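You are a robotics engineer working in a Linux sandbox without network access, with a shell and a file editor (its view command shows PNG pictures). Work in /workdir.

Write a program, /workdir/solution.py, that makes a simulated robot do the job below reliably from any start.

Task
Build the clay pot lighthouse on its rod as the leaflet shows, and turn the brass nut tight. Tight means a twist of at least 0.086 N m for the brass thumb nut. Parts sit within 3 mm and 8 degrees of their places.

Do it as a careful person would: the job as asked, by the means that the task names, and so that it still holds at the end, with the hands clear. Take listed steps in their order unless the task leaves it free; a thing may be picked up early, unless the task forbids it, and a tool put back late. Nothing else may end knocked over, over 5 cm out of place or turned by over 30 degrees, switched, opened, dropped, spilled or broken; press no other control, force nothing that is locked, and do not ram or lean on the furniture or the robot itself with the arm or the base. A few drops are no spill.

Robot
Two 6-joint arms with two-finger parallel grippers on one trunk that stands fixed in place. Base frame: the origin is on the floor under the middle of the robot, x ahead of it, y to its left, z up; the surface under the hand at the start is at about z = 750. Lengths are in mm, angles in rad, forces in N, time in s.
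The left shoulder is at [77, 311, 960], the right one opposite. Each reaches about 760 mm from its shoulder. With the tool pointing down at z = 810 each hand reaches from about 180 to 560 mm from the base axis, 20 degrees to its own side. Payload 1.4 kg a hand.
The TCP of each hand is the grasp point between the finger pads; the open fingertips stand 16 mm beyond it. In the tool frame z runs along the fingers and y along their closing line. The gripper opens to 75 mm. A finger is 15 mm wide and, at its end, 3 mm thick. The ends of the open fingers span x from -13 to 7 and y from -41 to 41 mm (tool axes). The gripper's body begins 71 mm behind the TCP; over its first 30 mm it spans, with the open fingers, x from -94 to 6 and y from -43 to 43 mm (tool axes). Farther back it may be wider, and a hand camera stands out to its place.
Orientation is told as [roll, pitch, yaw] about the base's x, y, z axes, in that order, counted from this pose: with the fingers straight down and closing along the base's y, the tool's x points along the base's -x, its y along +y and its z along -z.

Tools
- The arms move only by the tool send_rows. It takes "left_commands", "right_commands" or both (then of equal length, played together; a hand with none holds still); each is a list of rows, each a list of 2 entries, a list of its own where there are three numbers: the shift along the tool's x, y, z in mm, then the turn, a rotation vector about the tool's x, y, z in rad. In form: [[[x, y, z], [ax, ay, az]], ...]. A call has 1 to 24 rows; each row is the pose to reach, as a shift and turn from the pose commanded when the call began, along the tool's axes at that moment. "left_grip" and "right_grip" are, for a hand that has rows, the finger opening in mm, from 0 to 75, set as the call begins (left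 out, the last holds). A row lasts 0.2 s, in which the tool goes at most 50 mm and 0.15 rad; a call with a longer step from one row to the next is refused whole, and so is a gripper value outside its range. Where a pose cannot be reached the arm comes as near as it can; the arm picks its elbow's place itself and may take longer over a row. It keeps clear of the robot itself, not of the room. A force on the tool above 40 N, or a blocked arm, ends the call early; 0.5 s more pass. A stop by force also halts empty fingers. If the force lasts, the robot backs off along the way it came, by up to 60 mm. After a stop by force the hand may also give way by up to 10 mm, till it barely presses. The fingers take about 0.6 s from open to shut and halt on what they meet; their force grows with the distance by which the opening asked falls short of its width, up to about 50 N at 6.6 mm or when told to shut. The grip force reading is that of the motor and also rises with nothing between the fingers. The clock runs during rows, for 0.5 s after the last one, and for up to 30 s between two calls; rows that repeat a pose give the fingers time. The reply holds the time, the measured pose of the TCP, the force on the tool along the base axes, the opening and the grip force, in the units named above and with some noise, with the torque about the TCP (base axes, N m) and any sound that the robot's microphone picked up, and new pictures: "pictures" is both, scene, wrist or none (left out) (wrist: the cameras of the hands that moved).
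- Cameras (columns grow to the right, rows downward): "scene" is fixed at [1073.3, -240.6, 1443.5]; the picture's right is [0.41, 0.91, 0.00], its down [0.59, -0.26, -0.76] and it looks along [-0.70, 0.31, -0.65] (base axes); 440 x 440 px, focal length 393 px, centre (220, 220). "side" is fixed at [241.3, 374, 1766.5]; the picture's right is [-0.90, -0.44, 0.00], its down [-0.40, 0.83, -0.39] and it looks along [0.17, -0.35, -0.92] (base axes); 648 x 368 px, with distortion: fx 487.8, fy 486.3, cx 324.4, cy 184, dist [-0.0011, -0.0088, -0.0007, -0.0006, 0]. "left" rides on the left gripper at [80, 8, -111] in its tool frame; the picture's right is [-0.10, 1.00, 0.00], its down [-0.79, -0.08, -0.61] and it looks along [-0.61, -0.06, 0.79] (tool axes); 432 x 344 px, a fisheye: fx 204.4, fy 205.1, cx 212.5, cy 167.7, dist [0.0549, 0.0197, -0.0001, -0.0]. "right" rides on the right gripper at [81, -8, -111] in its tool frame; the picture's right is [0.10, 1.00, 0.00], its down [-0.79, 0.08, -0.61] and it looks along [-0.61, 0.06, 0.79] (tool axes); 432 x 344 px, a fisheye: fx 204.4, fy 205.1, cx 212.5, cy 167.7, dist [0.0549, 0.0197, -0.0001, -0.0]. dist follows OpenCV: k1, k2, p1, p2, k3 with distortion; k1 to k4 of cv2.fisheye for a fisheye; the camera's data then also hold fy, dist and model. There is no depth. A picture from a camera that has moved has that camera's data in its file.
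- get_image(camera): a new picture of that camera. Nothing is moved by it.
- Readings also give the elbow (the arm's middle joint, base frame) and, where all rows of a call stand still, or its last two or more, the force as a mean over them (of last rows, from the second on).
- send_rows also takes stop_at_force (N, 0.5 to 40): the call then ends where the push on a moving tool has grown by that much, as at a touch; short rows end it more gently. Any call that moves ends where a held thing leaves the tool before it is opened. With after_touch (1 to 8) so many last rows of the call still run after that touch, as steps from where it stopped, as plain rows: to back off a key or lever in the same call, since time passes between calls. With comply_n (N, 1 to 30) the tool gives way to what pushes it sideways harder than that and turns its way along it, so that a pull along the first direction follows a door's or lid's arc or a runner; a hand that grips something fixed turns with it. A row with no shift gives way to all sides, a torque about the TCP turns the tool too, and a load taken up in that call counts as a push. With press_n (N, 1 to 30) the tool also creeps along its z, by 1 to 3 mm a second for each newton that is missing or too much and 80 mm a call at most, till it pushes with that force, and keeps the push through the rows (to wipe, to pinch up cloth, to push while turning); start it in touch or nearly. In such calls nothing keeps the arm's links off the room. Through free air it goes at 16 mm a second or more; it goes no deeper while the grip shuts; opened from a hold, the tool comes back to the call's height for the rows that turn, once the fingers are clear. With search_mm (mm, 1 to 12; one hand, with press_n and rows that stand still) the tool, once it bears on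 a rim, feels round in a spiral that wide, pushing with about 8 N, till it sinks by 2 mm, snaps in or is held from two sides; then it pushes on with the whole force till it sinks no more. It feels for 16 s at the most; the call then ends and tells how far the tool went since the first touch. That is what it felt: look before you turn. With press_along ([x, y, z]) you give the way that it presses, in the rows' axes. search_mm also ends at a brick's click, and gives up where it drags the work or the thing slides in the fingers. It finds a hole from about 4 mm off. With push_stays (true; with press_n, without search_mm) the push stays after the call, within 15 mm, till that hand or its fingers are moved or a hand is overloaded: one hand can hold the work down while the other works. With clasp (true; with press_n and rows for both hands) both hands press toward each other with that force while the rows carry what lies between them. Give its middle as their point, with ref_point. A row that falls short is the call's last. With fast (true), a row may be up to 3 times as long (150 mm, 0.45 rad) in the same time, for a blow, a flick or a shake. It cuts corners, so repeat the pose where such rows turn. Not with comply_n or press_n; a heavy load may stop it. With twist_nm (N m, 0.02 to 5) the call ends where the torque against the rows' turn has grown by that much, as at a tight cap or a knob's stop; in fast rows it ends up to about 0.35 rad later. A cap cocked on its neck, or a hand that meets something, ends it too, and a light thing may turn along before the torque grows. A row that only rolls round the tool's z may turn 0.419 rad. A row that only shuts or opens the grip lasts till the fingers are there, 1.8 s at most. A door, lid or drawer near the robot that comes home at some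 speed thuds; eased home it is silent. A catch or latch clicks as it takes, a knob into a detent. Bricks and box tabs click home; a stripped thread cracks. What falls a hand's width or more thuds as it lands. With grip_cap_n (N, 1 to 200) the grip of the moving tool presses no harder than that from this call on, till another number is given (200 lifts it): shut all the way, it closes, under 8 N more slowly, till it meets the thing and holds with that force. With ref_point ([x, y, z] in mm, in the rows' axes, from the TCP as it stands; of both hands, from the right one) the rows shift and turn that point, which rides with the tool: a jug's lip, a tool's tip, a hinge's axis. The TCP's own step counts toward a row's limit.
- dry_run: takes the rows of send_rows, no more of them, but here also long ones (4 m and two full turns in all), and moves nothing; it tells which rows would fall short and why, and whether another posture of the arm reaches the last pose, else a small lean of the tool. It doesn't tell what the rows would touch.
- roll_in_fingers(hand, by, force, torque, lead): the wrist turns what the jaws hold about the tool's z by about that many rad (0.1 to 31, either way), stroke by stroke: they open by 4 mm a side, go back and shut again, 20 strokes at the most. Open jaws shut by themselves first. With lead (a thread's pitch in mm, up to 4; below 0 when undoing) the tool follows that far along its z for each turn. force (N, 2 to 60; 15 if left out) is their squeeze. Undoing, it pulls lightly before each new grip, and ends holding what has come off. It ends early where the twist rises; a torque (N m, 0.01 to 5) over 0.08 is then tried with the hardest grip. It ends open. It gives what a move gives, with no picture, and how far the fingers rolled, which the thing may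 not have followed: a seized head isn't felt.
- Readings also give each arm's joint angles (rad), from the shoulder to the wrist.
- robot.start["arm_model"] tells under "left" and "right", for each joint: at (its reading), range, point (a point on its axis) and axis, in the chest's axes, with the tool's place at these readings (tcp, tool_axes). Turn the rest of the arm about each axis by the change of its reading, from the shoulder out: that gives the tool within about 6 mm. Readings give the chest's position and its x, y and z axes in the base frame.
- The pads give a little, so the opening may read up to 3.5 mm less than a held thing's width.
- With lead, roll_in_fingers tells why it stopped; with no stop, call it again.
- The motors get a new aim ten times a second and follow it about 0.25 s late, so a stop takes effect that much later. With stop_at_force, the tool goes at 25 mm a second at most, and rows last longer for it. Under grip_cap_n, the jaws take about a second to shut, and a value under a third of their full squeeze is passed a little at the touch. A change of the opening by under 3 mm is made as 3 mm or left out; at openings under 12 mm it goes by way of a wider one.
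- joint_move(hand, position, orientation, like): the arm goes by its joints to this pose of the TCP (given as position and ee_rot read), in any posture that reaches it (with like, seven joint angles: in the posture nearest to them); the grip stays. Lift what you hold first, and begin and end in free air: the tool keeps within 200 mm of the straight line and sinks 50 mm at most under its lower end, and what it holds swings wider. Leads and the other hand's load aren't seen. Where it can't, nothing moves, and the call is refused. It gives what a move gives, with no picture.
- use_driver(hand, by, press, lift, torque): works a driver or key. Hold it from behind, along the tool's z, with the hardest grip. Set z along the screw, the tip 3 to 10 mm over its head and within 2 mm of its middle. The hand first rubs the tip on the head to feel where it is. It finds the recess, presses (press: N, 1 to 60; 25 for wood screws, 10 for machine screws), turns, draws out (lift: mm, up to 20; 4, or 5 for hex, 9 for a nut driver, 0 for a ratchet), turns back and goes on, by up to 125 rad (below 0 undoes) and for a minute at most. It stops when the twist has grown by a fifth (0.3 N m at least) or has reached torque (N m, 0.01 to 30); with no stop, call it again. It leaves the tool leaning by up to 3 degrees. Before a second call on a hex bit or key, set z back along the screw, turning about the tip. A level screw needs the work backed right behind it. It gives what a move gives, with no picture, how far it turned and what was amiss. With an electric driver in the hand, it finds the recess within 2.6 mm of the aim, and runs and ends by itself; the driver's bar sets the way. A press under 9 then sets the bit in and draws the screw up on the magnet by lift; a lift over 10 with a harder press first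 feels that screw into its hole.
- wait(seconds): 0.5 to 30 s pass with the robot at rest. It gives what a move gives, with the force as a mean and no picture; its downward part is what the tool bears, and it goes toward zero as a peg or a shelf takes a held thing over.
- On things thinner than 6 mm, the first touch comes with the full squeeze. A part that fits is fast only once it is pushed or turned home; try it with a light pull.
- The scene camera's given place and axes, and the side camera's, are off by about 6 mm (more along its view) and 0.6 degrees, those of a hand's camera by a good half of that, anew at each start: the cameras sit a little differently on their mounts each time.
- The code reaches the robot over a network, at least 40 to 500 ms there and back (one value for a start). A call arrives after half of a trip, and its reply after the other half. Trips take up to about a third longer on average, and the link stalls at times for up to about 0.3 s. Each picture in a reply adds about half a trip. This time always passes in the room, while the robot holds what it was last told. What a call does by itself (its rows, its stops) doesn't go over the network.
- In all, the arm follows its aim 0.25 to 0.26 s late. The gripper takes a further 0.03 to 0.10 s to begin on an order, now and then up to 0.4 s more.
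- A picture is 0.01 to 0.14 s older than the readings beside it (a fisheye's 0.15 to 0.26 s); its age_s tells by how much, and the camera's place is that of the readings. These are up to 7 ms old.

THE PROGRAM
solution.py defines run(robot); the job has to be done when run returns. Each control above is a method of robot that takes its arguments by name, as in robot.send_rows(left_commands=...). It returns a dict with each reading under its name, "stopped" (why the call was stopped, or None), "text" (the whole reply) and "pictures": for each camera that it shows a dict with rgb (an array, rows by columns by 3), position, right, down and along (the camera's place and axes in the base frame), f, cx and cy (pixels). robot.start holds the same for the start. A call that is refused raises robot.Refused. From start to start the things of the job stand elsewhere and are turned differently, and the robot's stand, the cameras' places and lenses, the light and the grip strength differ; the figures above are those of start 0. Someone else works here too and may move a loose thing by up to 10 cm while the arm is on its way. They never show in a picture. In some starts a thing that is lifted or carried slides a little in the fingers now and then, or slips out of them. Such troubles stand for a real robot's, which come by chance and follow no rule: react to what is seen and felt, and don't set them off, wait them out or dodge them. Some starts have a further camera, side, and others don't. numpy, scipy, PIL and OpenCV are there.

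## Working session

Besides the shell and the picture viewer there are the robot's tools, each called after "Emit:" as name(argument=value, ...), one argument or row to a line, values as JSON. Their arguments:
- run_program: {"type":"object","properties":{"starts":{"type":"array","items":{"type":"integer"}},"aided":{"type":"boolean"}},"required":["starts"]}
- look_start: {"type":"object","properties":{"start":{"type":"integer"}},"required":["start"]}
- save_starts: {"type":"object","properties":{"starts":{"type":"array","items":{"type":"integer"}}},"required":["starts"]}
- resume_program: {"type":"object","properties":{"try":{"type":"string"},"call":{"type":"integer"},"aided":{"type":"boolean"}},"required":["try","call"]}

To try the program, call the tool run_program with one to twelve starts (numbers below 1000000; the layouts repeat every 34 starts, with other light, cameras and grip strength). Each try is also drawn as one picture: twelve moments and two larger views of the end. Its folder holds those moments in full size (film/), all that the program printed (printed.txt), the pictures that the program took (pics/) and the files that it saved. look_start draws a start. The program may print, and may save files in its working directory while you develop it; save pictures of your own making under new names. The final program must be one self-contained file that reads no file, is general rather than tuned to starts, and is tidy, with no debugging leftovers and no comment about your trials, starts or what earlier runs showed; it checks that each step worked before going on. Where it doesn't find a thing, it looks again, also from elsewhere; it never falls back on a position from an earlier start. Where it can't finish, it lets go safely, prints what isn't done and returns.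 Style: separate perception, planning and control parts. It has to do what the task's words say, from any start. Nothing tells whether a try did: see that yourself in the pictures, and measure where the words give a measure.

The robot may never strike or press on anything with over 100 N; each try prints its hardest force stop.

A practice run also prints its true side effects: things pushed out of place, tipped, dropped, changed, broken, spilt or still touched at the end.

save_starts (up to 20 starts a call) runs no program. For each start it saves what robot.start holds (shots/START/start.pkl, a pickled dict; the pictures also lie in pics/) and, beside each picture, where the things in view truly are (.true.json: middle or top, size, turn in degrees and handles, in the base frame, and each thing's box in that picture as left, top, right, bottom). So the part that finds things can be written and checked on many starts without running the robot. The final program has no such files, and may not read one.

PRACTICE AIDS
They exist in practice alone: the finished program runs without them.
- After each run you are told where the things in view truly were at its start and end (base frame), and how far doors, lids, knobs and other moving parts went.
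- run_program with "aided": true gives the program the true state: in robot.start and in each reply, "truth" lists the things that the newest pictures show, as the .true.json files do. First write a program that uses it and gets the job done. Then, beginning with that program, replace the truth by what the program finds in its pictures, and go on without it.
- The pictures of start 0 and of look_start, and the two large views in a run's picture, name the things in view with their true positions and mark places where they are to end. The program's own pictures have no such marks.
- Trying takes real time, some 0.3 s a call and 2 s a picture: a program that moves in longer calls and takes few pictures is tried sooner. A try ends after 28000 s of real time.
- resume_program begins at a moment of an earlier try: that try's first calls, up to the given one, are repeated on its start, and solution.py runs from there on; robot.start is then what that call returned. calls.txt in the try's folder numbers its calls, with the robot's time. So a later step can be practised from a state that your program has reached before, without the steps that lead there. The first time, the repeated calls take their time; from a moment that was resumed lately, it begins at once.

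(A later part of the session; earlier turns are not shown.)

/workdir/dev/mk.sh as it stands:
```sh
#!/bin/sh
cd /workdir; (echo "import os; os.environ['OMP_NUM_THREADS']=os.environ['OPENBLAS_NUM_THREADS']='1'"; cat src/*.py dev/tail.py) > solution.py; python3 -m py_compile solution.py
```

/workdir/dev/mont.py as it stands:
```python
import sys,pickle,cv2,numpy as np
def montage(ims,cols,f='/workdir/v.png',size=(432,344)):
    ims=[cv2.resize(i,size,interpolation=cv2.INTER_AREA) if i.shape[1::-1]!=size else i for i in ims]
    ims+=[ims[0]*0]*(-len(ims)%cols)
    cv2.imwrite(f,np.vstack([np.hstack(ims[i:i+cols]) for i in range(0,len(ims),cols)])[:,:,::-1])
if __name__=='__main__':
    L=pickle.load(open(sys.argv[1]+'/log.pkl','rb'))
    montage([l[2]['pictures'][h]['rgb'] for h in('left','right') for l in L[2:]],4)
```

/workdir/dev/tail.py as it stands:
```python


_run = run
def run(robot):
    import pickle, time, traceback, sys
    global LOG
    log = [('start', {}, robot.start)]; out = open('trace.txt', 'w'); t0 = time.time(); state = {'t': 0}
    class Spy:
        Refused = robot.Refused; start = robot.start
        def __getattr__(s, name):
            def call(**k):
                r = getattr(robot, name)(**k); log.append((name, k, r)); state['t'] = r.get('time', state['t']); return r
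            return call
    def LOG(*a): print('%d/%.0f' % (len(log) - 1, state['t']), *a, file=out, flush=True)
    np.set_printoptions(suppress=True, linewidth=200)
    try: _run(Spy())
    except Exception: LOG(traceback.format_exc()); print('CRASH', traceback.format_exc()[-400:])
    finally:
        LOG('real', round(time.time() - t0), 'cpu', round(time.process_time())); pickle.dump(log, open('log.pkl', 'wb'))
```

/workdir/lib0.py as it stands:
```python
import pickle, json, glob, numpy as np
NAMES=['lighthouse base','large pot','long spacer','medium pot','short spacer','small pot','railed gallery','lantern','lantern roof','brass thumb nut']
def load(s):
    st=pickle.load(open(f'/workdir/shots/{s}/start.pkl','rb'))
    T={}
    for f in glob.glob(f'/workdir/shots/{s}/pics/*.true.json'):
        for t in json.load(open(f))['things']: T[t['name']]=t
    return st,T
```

```bash
cd /workdir && head -300 src/8_build.py
```

```text
CARRY_SQUEEZE, FULL_SQUEEZE = 15, 200
PITCH, NUT_RESTS = 1.0, ROD_TOP - 2      # the thread's lead, and the height at which the nut meets it
NUT_HOLD = shift(-3.5, 0, 14) @ attitude(0, 42 * DEG)
TIGHT_TWIST = 0.12                       # N m; well over what the task asks, as the reading is rough
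HIGH_FLOOR, LOW_FLOOR = BOARD_TOP + ROD_TOP + 12, BOARD_TOP + 65


class Builder:
    """Carries the job out step by step and checks each step."""

    def __init__(self, robot):
        self.robot, self.eyes = robot, Perception(robot.start)
        self.world = self.eyes.world
        self.planner, self.arms = Planner(self.world), Arms(robot, self.world)
        self.overview = []       # the views of the last look round
        self.built = []

    # --- Looking and getting about ---

    def picture(self, camera):
        return self.robot.get_image(camera=camera)["pictures"][camera]

    def look(self, *cameras, first=()):
        """Take pictures in; gives their views and, for each, the bodies seen."""
        views = [self.eyes.view(camera, self.picture(camera)) for camera in cameras]
        seen = []
        for view in views:
            self.eyes.revisit(view)
            seen.append(self.eyes.track(view, first))
        return views, seen

    @property
    def fixed_cameras(self):
        return [camera for camera in self.robot.start["pictures"] if camera not in HANDS]

    def space(self, hand, floor=None, ignore=()):
        opening = self.world.opening[hand] if self.held_by(hand) else FULL_OPENING
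        return Space(self.world, hand, opening, ignore, self.world.joints(OTHER[hand]), floor)

    def held_by(self, hand):
        return next((part for part in PARTS if part.name in self.world.shape and self.world.parent[part.name] == hand), None)

    def travel(self, hand, tools, floor=None, opening=None):
        """Go to the first of these poses to which there is a clear way, if need be after the other arm has left."""
        for retry in (False, True):
            for goal in self.world.solve(hand, np.array(tools[:5]).reshape(-1, 4, 4)):
                space = self.space(hand, floor)
                if joint_room(goal) > 0 and space.clearance(goal) > 0:
                    way = space.route(self.world.joints(hand), goal)
                    if way is not None:
                        return self.arms.glide(hand, way[1:], opening=opening)
            if not retry:
                self.rest(OTHER[hand], np.array(tools[:1]) if len(tools) else None, floor)
        raise Trouble(f"there is no clear way for the {hand} arm")

    def rest(self, hand, busy=None, floor=None):
        space = self.space(hand, floor)
        for goal in self.world.solve(hand, self.planner.rest_poses(hand, busy)):
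            way = space.route(self.world.joints(hand), goal)
            if way is not None:
                return self.arms.glide(hand, way[1:])

    def make_room(self, hand, busy):
        """Send the other arm away if it stands near where this one is going to work."""
        other = OTHER[hand]
        space = Space(self.world, other, FULL_OPENING, SHAPES, self.world.solve(hand, busy))
        if space.clearance(self.world.joints(other)) < 30:
            self.rest(other, busy)

    def post_observer(self, hand, busy):
        """Bring the other hand's camera to where it sees the rod from the side."""
        other = OTHER[hand]
        posts = self.planner.observe_from(other, busy)
        here = self.world.pose(other)
        if not len(posts):
            self.make_room(hand, busy)
        elif not any(travel(difference(post, here)) < 30 for post in posts[:4]):
            self.travel(other, posts, opening=FULL_OPENING)

    def look_round(self, targets, floor):
        """Pictures from both hands, each with the readings of its time; targets are places for each hand."""
        shots = []
        for hand, places in targets.items():
            for target, roll in zip(places, itertools.cycle((0, 22, -22))):
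                tools = self.planner.look_at(hand, target, floor, roll * DEG)
                if len(tools):
                    try:
                        self.travel(hand, tools, floor, FULL_OPENING)
                    except Trouble as trouble:
                        LOG("survey", trouble)
                        continue
                    shots.append((hand, self.picture(hand), dict(self.world.reading)))
            self.rest(hand, floor=floor)
        return shots + [(camera, self.picture(camera), dict(self.world.reading)) for camera in self.fixed_cameras]

    def views_of(self, shots):
        views = []
        for camera, picture, readings in shots:
            for hand in HANDS:
                self.world.set_reading(hand, readings[hand])
            views.append(self.eyes.view(camera, picture))
        return views

    def survey_targets(self, reach):
        """Places all over the board, for each hand the nearest ones."""
        local = [(x * reach, y * reach, 0) for y in (-250, 0, 250) for x in (-95, 105)]
        places = place(self.world.pose("board"), np.array(local, float))
        targets = {}
        for hand in HANDS:
            nearest = places[np.argsort(length(places - SHOULDER[hand][:3, 3]))[:5]]
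            targets[hand] = nearest[np.argsort(SIDE[hand] * np.arctan2(nearest[:, 1] - SHOULDER[hand][1, 3], nearest[:, 0]))]
        return targets

    def survey(self):
        """Find the board, learn the errors of arms and cameras, and find all parts."""
        eyes, world = self.eyes, self.world
        for hand in HANDS:
            self.arms.line(hand, shift(*world.pose(hand)[:2, 3], 1055) @ attitude(0, 20 * DEG), opening=FULL_OPENING)
        views = [eyes.view(camera, self.picture(camera)) for camera in self.fixed_cameras]
        if not (eyes.find_board(views) or eyes.find_board(views + [eyes.view(hand, self.picture(hand)) for hand in HANDS])):
            raise Trouble("the board is not to be seen")
        eyes.calibrate(views)
        shots = self.look_round(self.survey_targets(1.0), HIGH_FLOOR)
        for hand in HANDS:
            pictures = [picture for camera, picture, _ in shots if camera == hand]
            fit = eyes.fit_fingers(hand, [self.robot.start["pictures"][hand]] + pictures)
            LOG("fingers", hand, round(fit, 2), world.state[world.slots[hand + " camera"]][:3].round(1))
        self.overview = self.views_of(shots)
        eyes.calibrate(self.overview)
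        for names in ([BASE], [part.name for part in PARTS]):
            eyes.search(names, self.overview)
            eyes.calibrate(self.overview)
        self.find(BASE)

    def loose(self):
        return [name for name in SHAPES if name not in self.built and self.world.parent.get(name) not in HANDS]

    def search(self, views, wanted):
        """Search these views for the wanted body and for all others that are not where they were."""
        names = [name for name in self.loose() if name == wanted or name not in self.world.shape or self.eyes.misses[name] >= 3]
        before = {name: self.world.shape[name] for name in names if name in self.world.shape}
        found = self.eyes.search(names, views)
        LOG("search", names, "found", {name: self.world.pose(name)[:3, 2:].T.round(1).tolist() for name in found})
        if BASE in before and BASE not in found:
            self.world.shape[BASE] = before[BASE]
        return wanted in found

    def find(self, name, near=None):
        """Make sure that a body's place is known, looking from ever more places."""
        if name in self.world.shape and near is None:
            return
        floor = LOW_FLOOR if BASE in self.world.shape and name != BASE else HIGH_FLOOR
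        rounds = [self.survey_targets(reach) for reach in (1.0, 1.5)]
        if near is not None:
            rounds.insert(0, {hand: [near] for hand in HANDS})
        for targets in rounds:
            views = self.views_of(self.look_round({hand: places for hand, places in targets.items() if not self.held_by(hand)}, floor))
            self.eyes.calibrate(views)
            self.overview = views
            if self.search(views, name):
                return
        raise Trouble(f"the {name} is not to be found")

    # --- Taking and leaving parts ---

    def middle_of(self, part):
        return place(self.world.pose(part.name), part.shape.middle)[0]

    def grasp_pose(self, part, grasp, planned):
        """The grasp on the part as it is seen now, turned about its axis as it was planned."""
        pose = self.world.pose(part.name)
        if part.reversible and pose[:3, 2] @ planned[:3, 2] < 0:
            pose = pose @ turned_over(part)
        pose = spun_like(pose, planned)
        return pose, pose @ grasp.hold

    def approach(self, part):
        """Bring a hand over the part and make sure of it there; gives the grasp and the part's pose in it."""
        world = self.world
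        for _ in range(5):
            self.find(part.name)
            grasp = self.planner.fetch(part)
            if grasp is None:
                self.find(part.name, near=self.middle_of(part))
                grasp = self.planner.fetch(part)
            if grasp is None:
                raise Trouble(f"no hand can take the {part.name} where it is")
            hand, planned = grasp.hand, world.pose(part.name) @ (turned_over(part) if grasp.flipped else np.eye(4))
            tool = planned @ grasp.hold
            LOG(f"grasp {part.name} {hand} lean {np.degrees(np.arccos(-grasp.hold[2, 2])):.0f} cost {grasp.cost:.1f} tight {grasp.tight} relay {grasp.set_down is not None} at {tool[:3, 3].round()}")
            self.make_room(hand, np.array([tool, hover_over(tool)]))
            self.travel(hand, [hover_over(tool), shift(z=35) @ hover_over(tool)], opening=open_width(part, grasp.tight))
            views, _ = self.look("scene", hand, first=[part.name])
            if not self.eyes.confirm(part.name, views[1], views[:1] + self.overview):
                last = self.middle_of(part)
                if not self.search(views + self.look(OTHER[hand], *self.fixed_cameras[1:])[0], part.name):
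                    self.find(part.name, near=last)
                self.overview = []
                continue
            change = difference(self.grasp_pose(part, grasp, planned)[1], tool)
            if length(change[:3]) < 9 and length(change[3:]) < 9 * DEG:
                return grasp, planned
        raise Trouble(f"the {part.name} does not stay where it is seen")

    def pick(self, part):
        world, arms = self.world, self.arms
        grasp, planned = self.approach(part)
        hand = grasp.hand

        def error():
            return difference(self.grasp_pose(part, grasp, planned)[1], world.pose(hand))[:3]

        tool = self.grasp_pose(part, grasp, planned)[1]
        arms.line(hand, shift(z=3) @ tool, pace=16)
        seen = self.look(hand, first=[part.name])[1][0]
        LOG("at grasp", error().round(1), part.name in seen)
        if length(error()) > 12 or self.eyes.misses[part.name]:
            arms.line(hand, hover_over(tool), pace=20)
            raise Trouble(f"the {part.name} is not between the fingers")
        arms.settle(hand, error, 1.2, 1.2)
        standing, in_hand = self.grasp_pose(part, grasp, planned)[0], inverse(world.pose(hand))
        arms.grip(hand, 0, CARRY_SQUEEZE)
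        LOG("width", world.opening[hand], "error", error().round(1))
        if abs(world.opening[hand] - part.width) > 3.5 + 0.08 * part.width:
            arms.line(hand, hover_over(tool), pace=20, opening=open_width(part, grasp.tight), wait=True)
            world.loosen(part.name, spread((6, 6, 0), 0))
            raise Trouble(f"the fingers did not close on the {part.name} as they should")
        # The fingers bring the part's axis into the plane between them.
        held = in_hand @ standing
        middle = place(held, part.shape.middle)[0] * (1, 0, 1)
        held = pose_along(held[:3, 2] * (1, 0, 1), middle) @ shift(*-part.shape.middle)
        world.put(part.name, world.pose(hand) @ held, spread((1.2, 0.6, 1.2), (1.5, 2, 1.5)), hand)
        arms.line(hand, shift(z=LIFT) @ world.pose(hand), pace=18)
        self.check_hold(hand, part)
        return grasp

    def check_hold(self, hand, part):
        if self.world.opening[hand] < 0.6 * part.width:
            raise Trouble(f"the {part.name} has slipped out of the fingers")

    def hold_of(self, hand, part):
        """The tool's pose in the held part's frame, turned so that the hand heads along its x."""
        hold = inverse(self.world.pose(part.name)) @ self.world.pose(hand)
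        return turn(Z, np.pi / 2 - np.arctan2(hold[1, 1], hold[0, 1])) @ hold

    def see_held(self, hand, part, cameras):
        """Measure how the part sits in the fingers, where it may have slid."""
        self.check_hold(hand, part)
        self.world.loosen(part.name, spread((1.5, 0.3, 1.5), (1, 3, 1)))
        views, seen = self.look(*cameras, first=[part.name])
        if part.name not in seen[0]:
            for view, wider in itertools.product(views[:1], (1, 2)):
                self.world.loosen(part.name, wider * spread((4, 0.7, 4), (2, 8, 2)))
                if self.eyes.fit_body(view, part.name):
                    LOG("slid in the fingers")
                    return self.look(*cameras, first=[part.name])[1]
            raise Trouble(f"the {part.name} is not to be seen in the fingers")
        return seen

    def set_down(self, hand, part, pose):
        """Leave the held part on the board at this pose."""
        world, arms = self.world, self.arms
        tool = pose @ inverse(world.pose(part.name)) @ world.pose(hand)
        self.make_room(hand, np.array([tool, hover_over(tool)]))
        self.travel(hand, [shift(z=LIFT) @ tool])
        self.check_hold(hand, part)
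        try:
            self.see_held(hand, part, [hand])
        except Trouble as trouble:
            LOG(trouble)
        seen = world.pose(part.name)
        tool = spun_like(pose, seen) @ inverse(seen) @ world.pose(hand)
        arms.line(hand, shift(z=2) @ tool, pace=14)
        arms.settle(hand, lambda: tool[:3, 3] - world.pose(hand)[:3, 3], 3, 1)
        left = shift(*(world.pose(hand)[:2, 3] - tool[:2, 3])) @ pose
        arms.grip(hand, open_width(part))
        lying = pose[2, 2] < 0.9
        world.put(part.name, left, spread((4, 4, 0.4), (3, 3, 8) if lying else 0.2))
        self.eyes.tumbled.add(part.name)
        self.overview = []
        arms.line(hand, hover_over(world.pose(hand)), pace=20)

    def put_aside(self, hand, part):
        """Leave a held part at any free spot."""
        hold = inverse(self.world.pose(part.name)) @ self.world.pose(hand)
        for spot in self.planner.free_spots(part)[::2]:
            for pose, _ in self.planner.set_downs(hand, part, hold, spot):
                return self.set_down(hand, part, pose)
        raise Trouble(f"there is no place to leave the {part.name}")

    # --- Building ---

    def bore_error(self, part, height):
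        """The shift that brings the part's hole onto the rod's axis, with its foot at this height."""
        bore = place(self.world.pose(part.name), np.array([0, 0, part.bore]))[0]
        return np.r_[self.world.pose(BASE)[:2, 3], BOARD_TOP + height + part.bore] - bore

    def bring_over_rod(self, hand, part):
```

```bash
cd /workdir && tail -n +301 src/8_build.py
```

```text
        """Carry the part over the rod and see both from two sides; gives the hand's heading there."""
        top = rod_heights(part)[0]
        for _ in range(4):
            hold = self.hold_of(hand, part)
            spin, cost = self.planner.mount_spin(hand, part, hold)
            if not np.isfinite(cost):
                raise Trouble(f"the {part.name} cannot go on the rod as it is held")
            self.post_observer(hand, self.planner.mount_poses(part, spin, hold))
            self.world.loosen(BASE, spread((1, 1, 0), 0))
            self.travel(hand, [self.planner.on_rod(top, spin, hold)])
            seen = self.see_held(hand, part, (hand, OTHER[hand]))
            if not any(BASE in names for names in seen):
                self.find_base()
                continue
            poses = self.planner.mount_poses(part, spin, self.hold_of(hand, part))
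            LOG("over rod", self.bore_error(part, top).round(1), "hold", to_vector(self.hold_of(hand, part) @ inverse(hold)).round(2), [sorted(n[:5] for n in names) for names in seen])
            if joint_room(self.world.solve(hand, poses[1:])).min() > 0.02 and travel(difference(poses[0], self.world.pose(hand))) < 60:
                return spin
        raise Trouble(f"the {part.name} does not come to stand over the rod")

    def find_base(self):
        views, seen = self.look(*self.fixed_cameras, *HANDS, first=[BASE])
        if not any(BASE in names for names in seen) and not self.search(views, BASE):
            self.find(BASE, near=self.world.pose(BASE)[:3, 3])

    def align(self, hand, part, spin, offset):
        """Hold the part's hole just over the rod's tip."""
        entry = rod_heights(part)[1]

        def error():
            return self.bore_error(part, entry) + offset

        self.arms.line(hand, shift(*offset) @ self.planner.on_rod(entry + 1, spin, self.hold_of(hand, part)), pace=14)
        for _ in range(4):
            self.arms.settle(hand, error, 0.6, 2.0)
            seen = self.see_held(hand, part, (hand, OTHER[hand]))
            miss = error()
            LOG("align", miss.round(1), "sd", np.sqrt(np.diag(self.world.doubt(part.name, BASE)))[:3].round(2), [[n in names for n in (part.name, BASE)] for names in seen], "tilt", np.degrees(self.world.pose(part.name)[:2, 2]).round(1))
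            if length(miss[:2]) < 1.6:
                break
        self.arms.settle(hand, error, 0.5, 2.5)

    def thread(self, hand, part, spin):
        """Lower the part till the rod is through its hole."""
        world, entry = self.world, rod_heights(part)[1]
        for back, aside in ((0.3, 0), (0, 0), (2, 0), (-2, 0), (0, 2), (0, -2)):
            self.align(hand, part, spin, turn(Z, spin)[:3, :3] @ (-back, aside, 0))
            self.arms.line(hand, shift(z=self.bore_error(part, entry - 17)[2]) @ world.pose(hand), pace=5)
            self.check_hold(hand, part)
            past = self.bore_error(part, entry - 5)[2]
            world.loosen(BASE, spread((1.5, 1.5, 0), 0))
            LOG("past", past.round(1), self.arms.reply[hand + "_force"])
            if past > 3:
                # The part may have given way in the fingers, so the pictures have to agree.
                self.see_held(hand, part, (hand, OTHER[hand]))
                miss = self.bore_error(part, entry - 5)
                LOG("seen past", miss.round(1))
                if miss[2] > 4 and length(miss[:2]) < 4.5:
                    return
            self.arms.line(hand, shift(z=self.bore_error(part, entry + 3)[2]) @ world.pose(hand), pace=8)
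        raise Trouble(f"the rod does not find the hole of the {part.name}")

    def let_go(self, hand, part, height):
        """Leave the part on the rod and draw back."""
        self.arms.grip(hand, open_width(part))
        self.world.put(part.name, self.world.pose(BASE) @ shift(z=height), spread((1.2, 1.2, 3), (2, 2, 0)), BASE)
        self.world.loosen(BASE, spread((4, 4, 0), 0))
        self.built.append(part.name)

    def lower(self, hand, part, spin):
        """Slide the threaded part down to its seat and leave it there."""
        world, arms = self.world, self.arms
        tool = self.planner.on_rod(part.seat + 1.5, spin, self.hold_of(hand, part))
        try:
            arms.line(hand, tool, pace=12)
            LOG("lowered", self.bore_error(part, part.seat).round(1), arms.reply[hand + "_force"])
            arms.settle(hand, lambda: (0, 0, 1) * np.minimum(self.bore_error(part, part.seat + 1), 0), 1, 1.5)
        except Trouble as trouble:
            LOG(trouble)
        self.let_go(hand, part, part.seat)
        arms.line(hand, backed_off(world.pose(hand)), pace=22)

    def seat_error(self, part, cameras):
        """How far above its seat the part is seen on the rod; None if it is not seen there."""
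        for wider in (0, 25):
            self.world.loosen(part.name, spread((0, 0, wider), 0))
            seen = self.look(*cameras, first=[BASE, part.name])[1]
            if any(part.name in names for names in seen):
                pose = inverse(self.world.pose(BASE)) @ self.world.pose(part.name)
                LOG("seat", (pose[:3, 3] - (0, 0, part.seat)).round(1), np.degrees(pose[:2, 2]).round(1), [[n in names for n in (part.name, BASE)] for names in seen], "base", self.world.pose(BASE)[:2, 3].round(1))
                return pose[2, 3] - part.seat
        return None

    def build_in(self, part):
        """One attempt to bring a part from the board onto the rod; False if it only got nearer."""
        grasp = self.pick(part)
        hand = grasp.hand
        if grasp.set_down is not None:
            hold = inverse(self.world.pose(part.name)) @ self.world.pose(hand)
            self.set_down(hand, part, spun_like(grasp.set_down, grasp.set_down @ grasp.hold @ inverse(hold)))
            return False
        spin = self.bring_over_rod(hand, part)
        if part is NUT:
            self.start_nut(hand, spin)
        else:
            self.thread(hand, part, spin)
            self.lower(hand, part, spin)
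        above = self.seat_error(part, (hand, OTHER[hand]))
        if above is None:
            self.built.remove(part.name)
            kept = self.world.pose(part.name)
            self.eyes.tumbled.add(part.name)
            self.world.forget(part.name)
            if self.search(self.look(*self.fixed_cameras, *HANDS)[0], part.name):
                raise Trouble(f"the {part.name} did not stay on the rod")
            self.world.put(part.name, kept, spread(1, 1), BASE, part.shape)
            self.built.append(part.name)
        return True

    def recover(self, part):
        """Get back to empty hands after a step has failed."""
        world = self.world
        for hand in HANDS:
            if self.held_by(hand) is not part:
                continue
            if world.opening[hand] < 0.6 * part.width:
                below = np.r_[world.pose(hand)[:2, 3], BOARD_TOP]
                world.parent[part.name] = None
                world.forget(part.name)
                self.eyes.tumbled.add(part.name)
                self.overview = []
                world.loosen(BASE, spread((4, 4, 0), 0))
                self.find(part.name, near=below)
                continue
            if length(self.bore_error(part, 0)[:2]) < 30:
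                self.arms.line(hand, shift(z=self.bore_error(part, rod_heights(part)[0])[2]) @ world.pose(hand), pace=14)
            self.put_aside(hand, part)

    def add(self, part):
        reason = "it takes too many moves"
        for _ in range(7):
            try:
                self.recover(part)
                if part.name in self.built or self.build_in(part):
                    return
            except Trouble as trouble:
                reason = trouble
                LOG("TROUBLE", trouble)
        raise Trouble(f"the {part.name} is not built in: {reason}")

    # --- The nut ---

    def orbit(self, height, spins, hold=NUT_HOLD):
        return list(self.planner.on_rod(height, np.asarray(spins), hold))

    @staticmethod
    def spins(first, last, step=6.5 * DEG):
        return np.linspace(first, last, int(abs(last - first) / step) + 2)[1:]

    def nut_height(self):
        return self.world.pose(NUT.name)[2, 3] - BOARD_TOP

    def start_nut(self, hand, spin):
        """Set the nut on the rod and give it a first turn before letting go."""
        world, arms = self.world, self.arms
        self.align(hand, NUT, spin, np.zeros(3))
        arms.line(hand, shift(z=self.bore_error(NUT, NUT_RESTS - 1.5)[2]) @ world.pose(hand), pace=3)
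        hold = self.hold_of(hand, NUT)
        spins = self.spins(spin, spin - 100 * DEG)
        fit = joint_room(world.solve(hand, np.array(self.orbit(NUT_RESTS, spins, hold)))) > 0.12
        space = self.space(hand, ignore=SHAPES)
        fit &= space.clearance(np.nan_to_num(world.solve(hand, np.array(self.orbit(NUT_RESTS, spins, hold))))) > 15
        spins = np.r_[spin, spins[np.cumprod(fit) > 0]]
        LOG("nut down", self.bore_error(NUT, NUT_RESTS).round(1), "first turn", np.degrees(spin - spins[-1]).round())
        arms.press_through(hand, self.orbit(NUT_RESTS - 0.7, np.r_[spins, spins[-1]], hold), [3] * len(spins) + [0])
        LOG("nut turned", self.bore_error(NUT, NUT_RESTS).round(1))
        self.check_hold(hand, NUT)
        self.let_go(hand, NUT, NUT_RESTS)
        arms.line(hand, shift(z=14) @ world.pose(hand), pace=10)

    def regrip_nut(self, hand, left, right):
        """Swing the open hand back over the nut, come down round it and see that it is there."""
        world, arms = self.world, self.arms
        height = self.nut_height()
        poses = (self.orbit(height + 9, [right]) + self.orbit(height + 13, self.spins(right, left))
                 + self.orbit(height + 1, [left]))
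        arms.line(hand, *poses, pace=9, opening=open_width(NUT, tight=True) + 4, wait=True)
        world.loosen(BASE, spread((3, 3, 0), 0))
        world.loosen(NUT.name, spread((0.2, 0.2, 0.5), (0.5, 0.5, 0)))
        seen = self.look(OTHER[hand], hand, first=[BASE, NUT.name])[1]
        LOG("regrip", (self.orbit(self.nut_height(), [left])[0] - world.pose(hand))[:3, 3].round(1), "nut", (inverse(world.pose(BASE)) @ world.pose(NUT.name))[:3, 3].round(1), [[n in names for n in (NUT.name, BASE)] for names in seen], "base", world.pose(BASE)[:2, 3].round(1))
        arms.settle(hand, lambda: (self.orbit(self.nut_height(), [left])[0] - world.pose(hand))[:3, 3], 1.2, 2.0)

    def close_on_nut(self, hand, squeeze):
        self.arms.grip(hand, 0, squeeze)
        if abs(self.world.opening[hand] - NUT.width) > 4.5:
            raise Trouble("the fingers did not close on the nut")

    def twist(self, hand, left, right, height, push):
        """Turn in steps while pressing down; gives the twist that each step reads, in N m."""
        arms, twists = self.arms, []
        height -= 0.2 * push        # the hand truly stands lower than it reads under this push
        arms.press_through(hand, self.orbit(height, [left] * 5), np.linspace(0, push, 6)[1:])
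        stops = np.linspace(left, right, 5)
        for first, last in zip(stops, stops[1:]):
            spins = self.spins(first, last, 5 * DEG)
            arms.press_through(hand, self.orbit(height, spins), [push] * len(spins))
            lag = difference(self.world.pose(hand), self.orbit(height, [last])[0])[5]
            twists.append((arms.reply[hand + "_moment"][2], np.degrees(lag), arms.reply[hand + "_force"][2]))
        arms.press_through(hand, self.orbit(height, [right] * 3), np.linspace(push, 0, 4)[1:])
        return np.array(twists)

    def tighten(self):
        """Run the nut down its thread, then turn it tight while pressing the tower on the board."""
        world, arms = self.world, self.arms
        sweeps = {hand: self.planner.nut_sweep(hand, NUT_HOLD) for hand in HANDS}
        hand = max(HANDS, key=lambda hand: sweeps[hand][0] - sweeps[hand][1]
                   - 1e-3 * length(world.pose(BASE)[:2, 3] - SHOULDER[hand][:2, 3]))
        left, right = sweeps[hand]
        LOG("sweep", hand, np.degrees([left, right]).round())
        if left - right < 25 * DEG:
            raise Trouble("no hand can turn the nut")
        self.post_observer(hand, np.array(self.orbit(NUT_RESTS, np.linspace(left, right, 7)[[3, 0, 1, 2, 4, 5, 6]])))
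        self.travel(hand, self.orbit(NUT_RESTS + 30, [left]), opening=open_width(NUT))
        self.look(OTHER[hand], hand, first=[BASE, NUT.name])
        turned, at = 0.0, left
        while turned < 2 * np.pi * (NUT_RESTS - NUT.seat) / PITCH:
            self.regrip_nut(hand, left, at)
            self.close_on_nut(hand, CARRY_SQUEEZE)
            arms.line(hand, *self.orbit(self.nut_height() - 0.5, self.spins(left, right)))
            turned, at = turned + left - right, right
        middle, half = (left + right) / 2, min((left - right) / 2, 45 * DEG)
        left, right = middle + half, middle - half
        arms.line(hand, *self.orbit(self.nut_height() + 13, np.r_[at, self.spins(at, left)]), pace=9, opening=open_width(NUT), wait=True)
        free = self.twist(hand, left, right, self.nut_height() + 13, 0)
        LOG("free", free.T.round(2).tolist())
        tight = 0
        for stroke in range(12):
            self.regrip_nut(hand, left, right)
            self.close_on_nut(hand, FULL_SQUEEZE)
            twists = self.twist(hand, left, right, self.nut_height(), 14) - free
            LOG("twist", twists.T.round(2).tolist())
            firm = twists[:, 0] > TIGHT_TWIST
            tight += np.any(firm[1:] & firm[:-1])
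            if tight == 2:
                break
        arms.line(hand, shift(z=30) @ world.pose(hand), pace=12, opening=open_width(NUT), wait=True)
        if not tight:
            raise Trouble("the nut does not come tight")

    def stand_clear(self):
        """Leave whatever is held in a safe place and draw both arms back."""
        for hand in HANDS:
            try:
                part = self.held_by(hand)
                if part:
                    self.recover(part)
                if "board" in self.world.shape:
                    self.arms.grip(hand, FULL_OPENING)
                    self.rest(hand, floor=None if BASE in self.world.shape else HIGH_FLOOR)
            except Trouble as trouble:
                print(f"The {hand} arm stays where it is: {trouble}.")

    def build(self):
        try:
            self.survey()
            for part in PARTS:
                self.add(part)
            self.tighten()
            print("The lighthouse is built and its nut is tight.")
        except Trouble as trouble:
            missing = [part.name for part in PARTS if part.name not in self.built]
            print(f"Not done: {trouble}. Not on the rod: {', '.join(missing) or 'nothing'}. The nut is not tight.")
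        self.stand_clear()


def run(robot):
    Builder(robot).build()
```

```bash
cd /workdir && sh dev/mk.sh && python3 -c "import pyflakes" 2>&1; python3 -c "import pylint" 2>&1; cat dev/lib.py; ls runs | tail -5
```

```text
Traceback (most recent call last):
  File "<string>", line 1, in <module>
    import pyflakes
ModuleNotFoundError: No module named 'pyflakes'
Traceback (most recent call last):
  File "<string>", line 1, in <module>
    import pylint
ModuleNotFoundError: No module named 'pylint'
import sys,glob,pickle,time,os; os.environ['OMP_NUM_THREADS']='1'; os.environ['OPENBLAS_NUM_THREADS']='1'
sys.path.insert(0,'/workdir'); sys.path.insert(0,'/workdir/dev')
src=''.join(open(f).read() for f in sorted(glob.glob('/workdir/src/*.py'))); open('/tmp/sol_%d.py'%os.getpid(),'w').write(src)
exec(compile(src,'/tmp/sol_%d.py'%os.getpid(),'exec'))
from lib0 import load
from mont import montage
np.set_printoptions(precision=2,suppress=True,linewidth=200)
def draw(per,v,names=None,z=1):
    im=cv2.resize(v.picture['rgb'],None,fx=z,fy=z,interpolation=cv2.INTER_CUBIC); w=per.world
    for n,sh in w.shape.items():
        if 'fingers' in n or names and n not in names: continue
        p=w.pose(n); o=v.outline(sh,p,per.blockers(n))
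        if len(o[0]):
            for u in v.project(place(p,o[0])):
                u=((u+.5)*z).astype(int); im[u[1],u[0]]=(255,0,255)
    return im
def survey_log(d):
    L=pickle.load(open(d+'/log.pkl','rb')); st=L[0][2]; per=Perception(st); w=per.world; T={}
    for l in L:
        for t in l[2].get('truth',[]): T[t['name']]=t
    V=[per.view(c,p) for c,p in st['pictures'].items()]; V.sort(key=lambda v:v.hand is not None)
    per.find_board([v for v in V if not v.hand])
    ff=[per.fit_fingers(h,[l[2]['pictures'][h] for l in L if h in l[2].get('pictures',{})]) for h in HANDS]
    for l in L[1:]:
        if 'left_position' in l[2]:
            for h in HANDS: w.set_reading(h,read_pose(l[2],h))
        V+=[per.view(c,p) for c,p in l[2].get('pictures',{}).items()]
    return per,V,T,ff
def truth_pose(t,sh): return shift(*t['centre'][:2],t['foot_top_z'][0])
def report(w,T,names=None):
    t=T['green project board']; b=w.pose('board'); Bt=shift(*t['centre'][:2],759)@turn(Z,(t['yaw']+90)*DEG); out=[]
    if 'lighthouse base' in T and BASE in w.shape: pass
    for n in names or COLOURS:
        t=T.get('lighthouse base' if n==BASE else n)
        if n not in w.shape: out.append(n+' MISSING'); continue
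        if not t: continue
        p=Bt@inverse(b)@w.pose(n); e=place(p,w.shape[n].middle)[0]-t['centre']; tl=np.degrees(np.arccos(np.clip(p[2,2],-1,1)))
        if length(e)>3 or abs(tl-t['tilt'])>3 or t['tilt']: out.append(f"{n} e{e.round()} tilt {tl:.0f}/{t['tilt']}")
    return out
020_start10
021_start13
021_start17
021_start2
021_start6
```

Emit:
run_program(
  starts=[0],
)

```text
start 0: the program ran to its end; ended at 113 s after 68 calls; force stops 0; side effects: tower pot big is still touched; picture: runs/022_start0/film.png
truly, at the start (base frame, mm): lighthouse base middle [514.0, 94.0, 866.0], turned -32.0 degrees; large pot middle [589.0, 361.0, 789.0], turned 76.0 degrees; long spacer middle [634.0, 123.0, 779.0], turned 124.0 degrees; medium pot middle [547.0, -175.0, 784.0], turned 99.0 degrees; short spacer middle [407.0, 58.0, 775.0], turned 25.0 degrees; small pot middle [451.0, 334.0, 779.0], turned -132.0 degrees; railed gallery middle [411.0, -284.0, 767.0], turned -71.0 degrees; lantern middle [488.0, 270.0, 772.0], turned 125.0 degrees; lantern roof middle [485.0, -71.0, 768.0], turned -19.0 degrees; brass thumb nut middle [434.0, 223.0, 768.0], turned 143.0 degrees; green project board middle [465.0, 40.0, 754.0], turned -90.0 degrees; statice sprig middle [591.0, 499.0, 793.0], turned 180.0 degrees; small cotton boll middle [587.0, 509.0, 788.0], turned 180.0 degrees; bunny tail middle [604.0, 523.0, 799.0], turned 180.0 degrees; seed head middle [606.0, 496.0, 794.0], turned 180.0 degrees; cotton boll middle [598.0, 537.0, 791.0], turned 180.0 degrees
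truly, at the end (base frame, mm): lighthouse base middle [514.0, 94.0, 866.0], turned -32.0 degrees; large pot middle [405.0, -14.0, 827.0], turned 59.0 degrees; long spacer middle [634.0, 123.0, 779.0], turned 124.0 degrees; medium pot middle [547.0, -175.0, 784.0], turned 99.0 degrees; short spacer middle [407.0, 58.0, 775.0], turned 25.0 degrees; small pot middle [451.0, 334.0, 779.0], turned -132.0 degrees; railed gallery middle [411.0, -284.0, 767.0], turned -71.0 degrees; lantern middle [488.0, 270.0, 772.0], turned 125.0 degrees; lantern roof middle [485.0, -71.0, 768.0], turned -19.0 degrees; brass thumb nut middle [434.0, 223.0, 768.0], turned 143.0 degrees; green project board middle [465.0, 40.0, 754.0], turned -90.0 degrees; pot lighthouse leaflet middle [765.0, 0.0, 883.0], turned -90.0 degrees
Not done: the large pot is not built in: the right arm fell short. Not on the rod: large pot, long spacer, medium pot, short spacer, small pot, railed gallery, lantern, lantern roof, brass thumb nut. The nut is not tight.
The left arm stays where it is: the right arm fell short.
The right arm stays where it is: the right arm fell short.
```

```bash
cd /workdir; cat runs/022_start0/trace.txt | cut -c1-260
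```

```text
28/33 fingers left 0.98 [ 3.3 -1.5 -0.3]
28/33 fingers right 0.97 [ 2.8  0.2 -1.4]
28/33 grasp large pot left lean 60 cost 0.1 tight False relay False at [596. 360. 800.]
31/50 confirm large pot merit 0.93 near 0.80 axis [0. 0. 1.] was [0. 0. 1.] off [ 0.5 -0.4  0.2]
33/54 at grasp [ 0.1 -1.8 -3.4] True
36/58 width 52.5 error [-0.6  0.7  0.1]
41/67 TROUBLE the large pot is not to be seen in the fingers
44/77 TROUBLE the left arm stopped: stopped in row 16 (left hand): the held thing left the tool; the commanded pose is now the measured one
45/79 TROUBLE the large pot has slipped out of the fingers
53/91 search ['large pot'] found {'large pot': [[0.0, -0.0, 1.0], [414.0, -16.6, 759.4]]}
53/91 grasp large pot left lean 60 cost 0.0 tight False relay False at [414. -17. 801.]
56/96 confirm large pot merit 1.11 near 0.97 axis [0.01 0.   1.  ] was [ 0.01 -0.    1.  ] off [-0.1  0.2  0.2]
58/99 at grasp [ 0.3 -2.  -1.5] True
60/102 width 50.0 error [-3.1  1.3 -3.4]
62/108 short ['right hand out of reach, approached as far as the arm can: row 15 (row 15: the arm would meet the other arm; short by 14.0 mm and 0.017 rad)']
62/108 TROUBLE the right arm fell short
63/108 short ['right hand out of reach, approached as far as the arm can: row 1 (row 1: the arm would meet the other arm; short by 16.0 mm and 0.017 rad)']
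63/108 TROUBLE the right arm fell short
64/109 short ['right hand out of reach, approached as far as the arm can: row 1 (row 1: the arm would meet the other arm; short by 38.0 mm and 0.035 rad)']
64/109 TROUBLE the right arm fell short
65/110 short ['right hand out of reach, approached as far as the arm can: row 1 (row 1: the arm would meet the other arm; short by 38.0 mm and 0.035 rad)']
65/110 TROUBLE the right arm fell short
66/111 short ['right hand out of reach, approached as far as the arm can: row 1 (row 1: the arm would meet the other arm; short by 37.0 mm and 0.035 rad)']
68/113 short ['right hand out of reach, approached as far as the arm can: row 1 (row 1: the arm would meet the other arm; short by 38.0 mm and 0.035 rad)']
68/113 real 149 cpu 19
```

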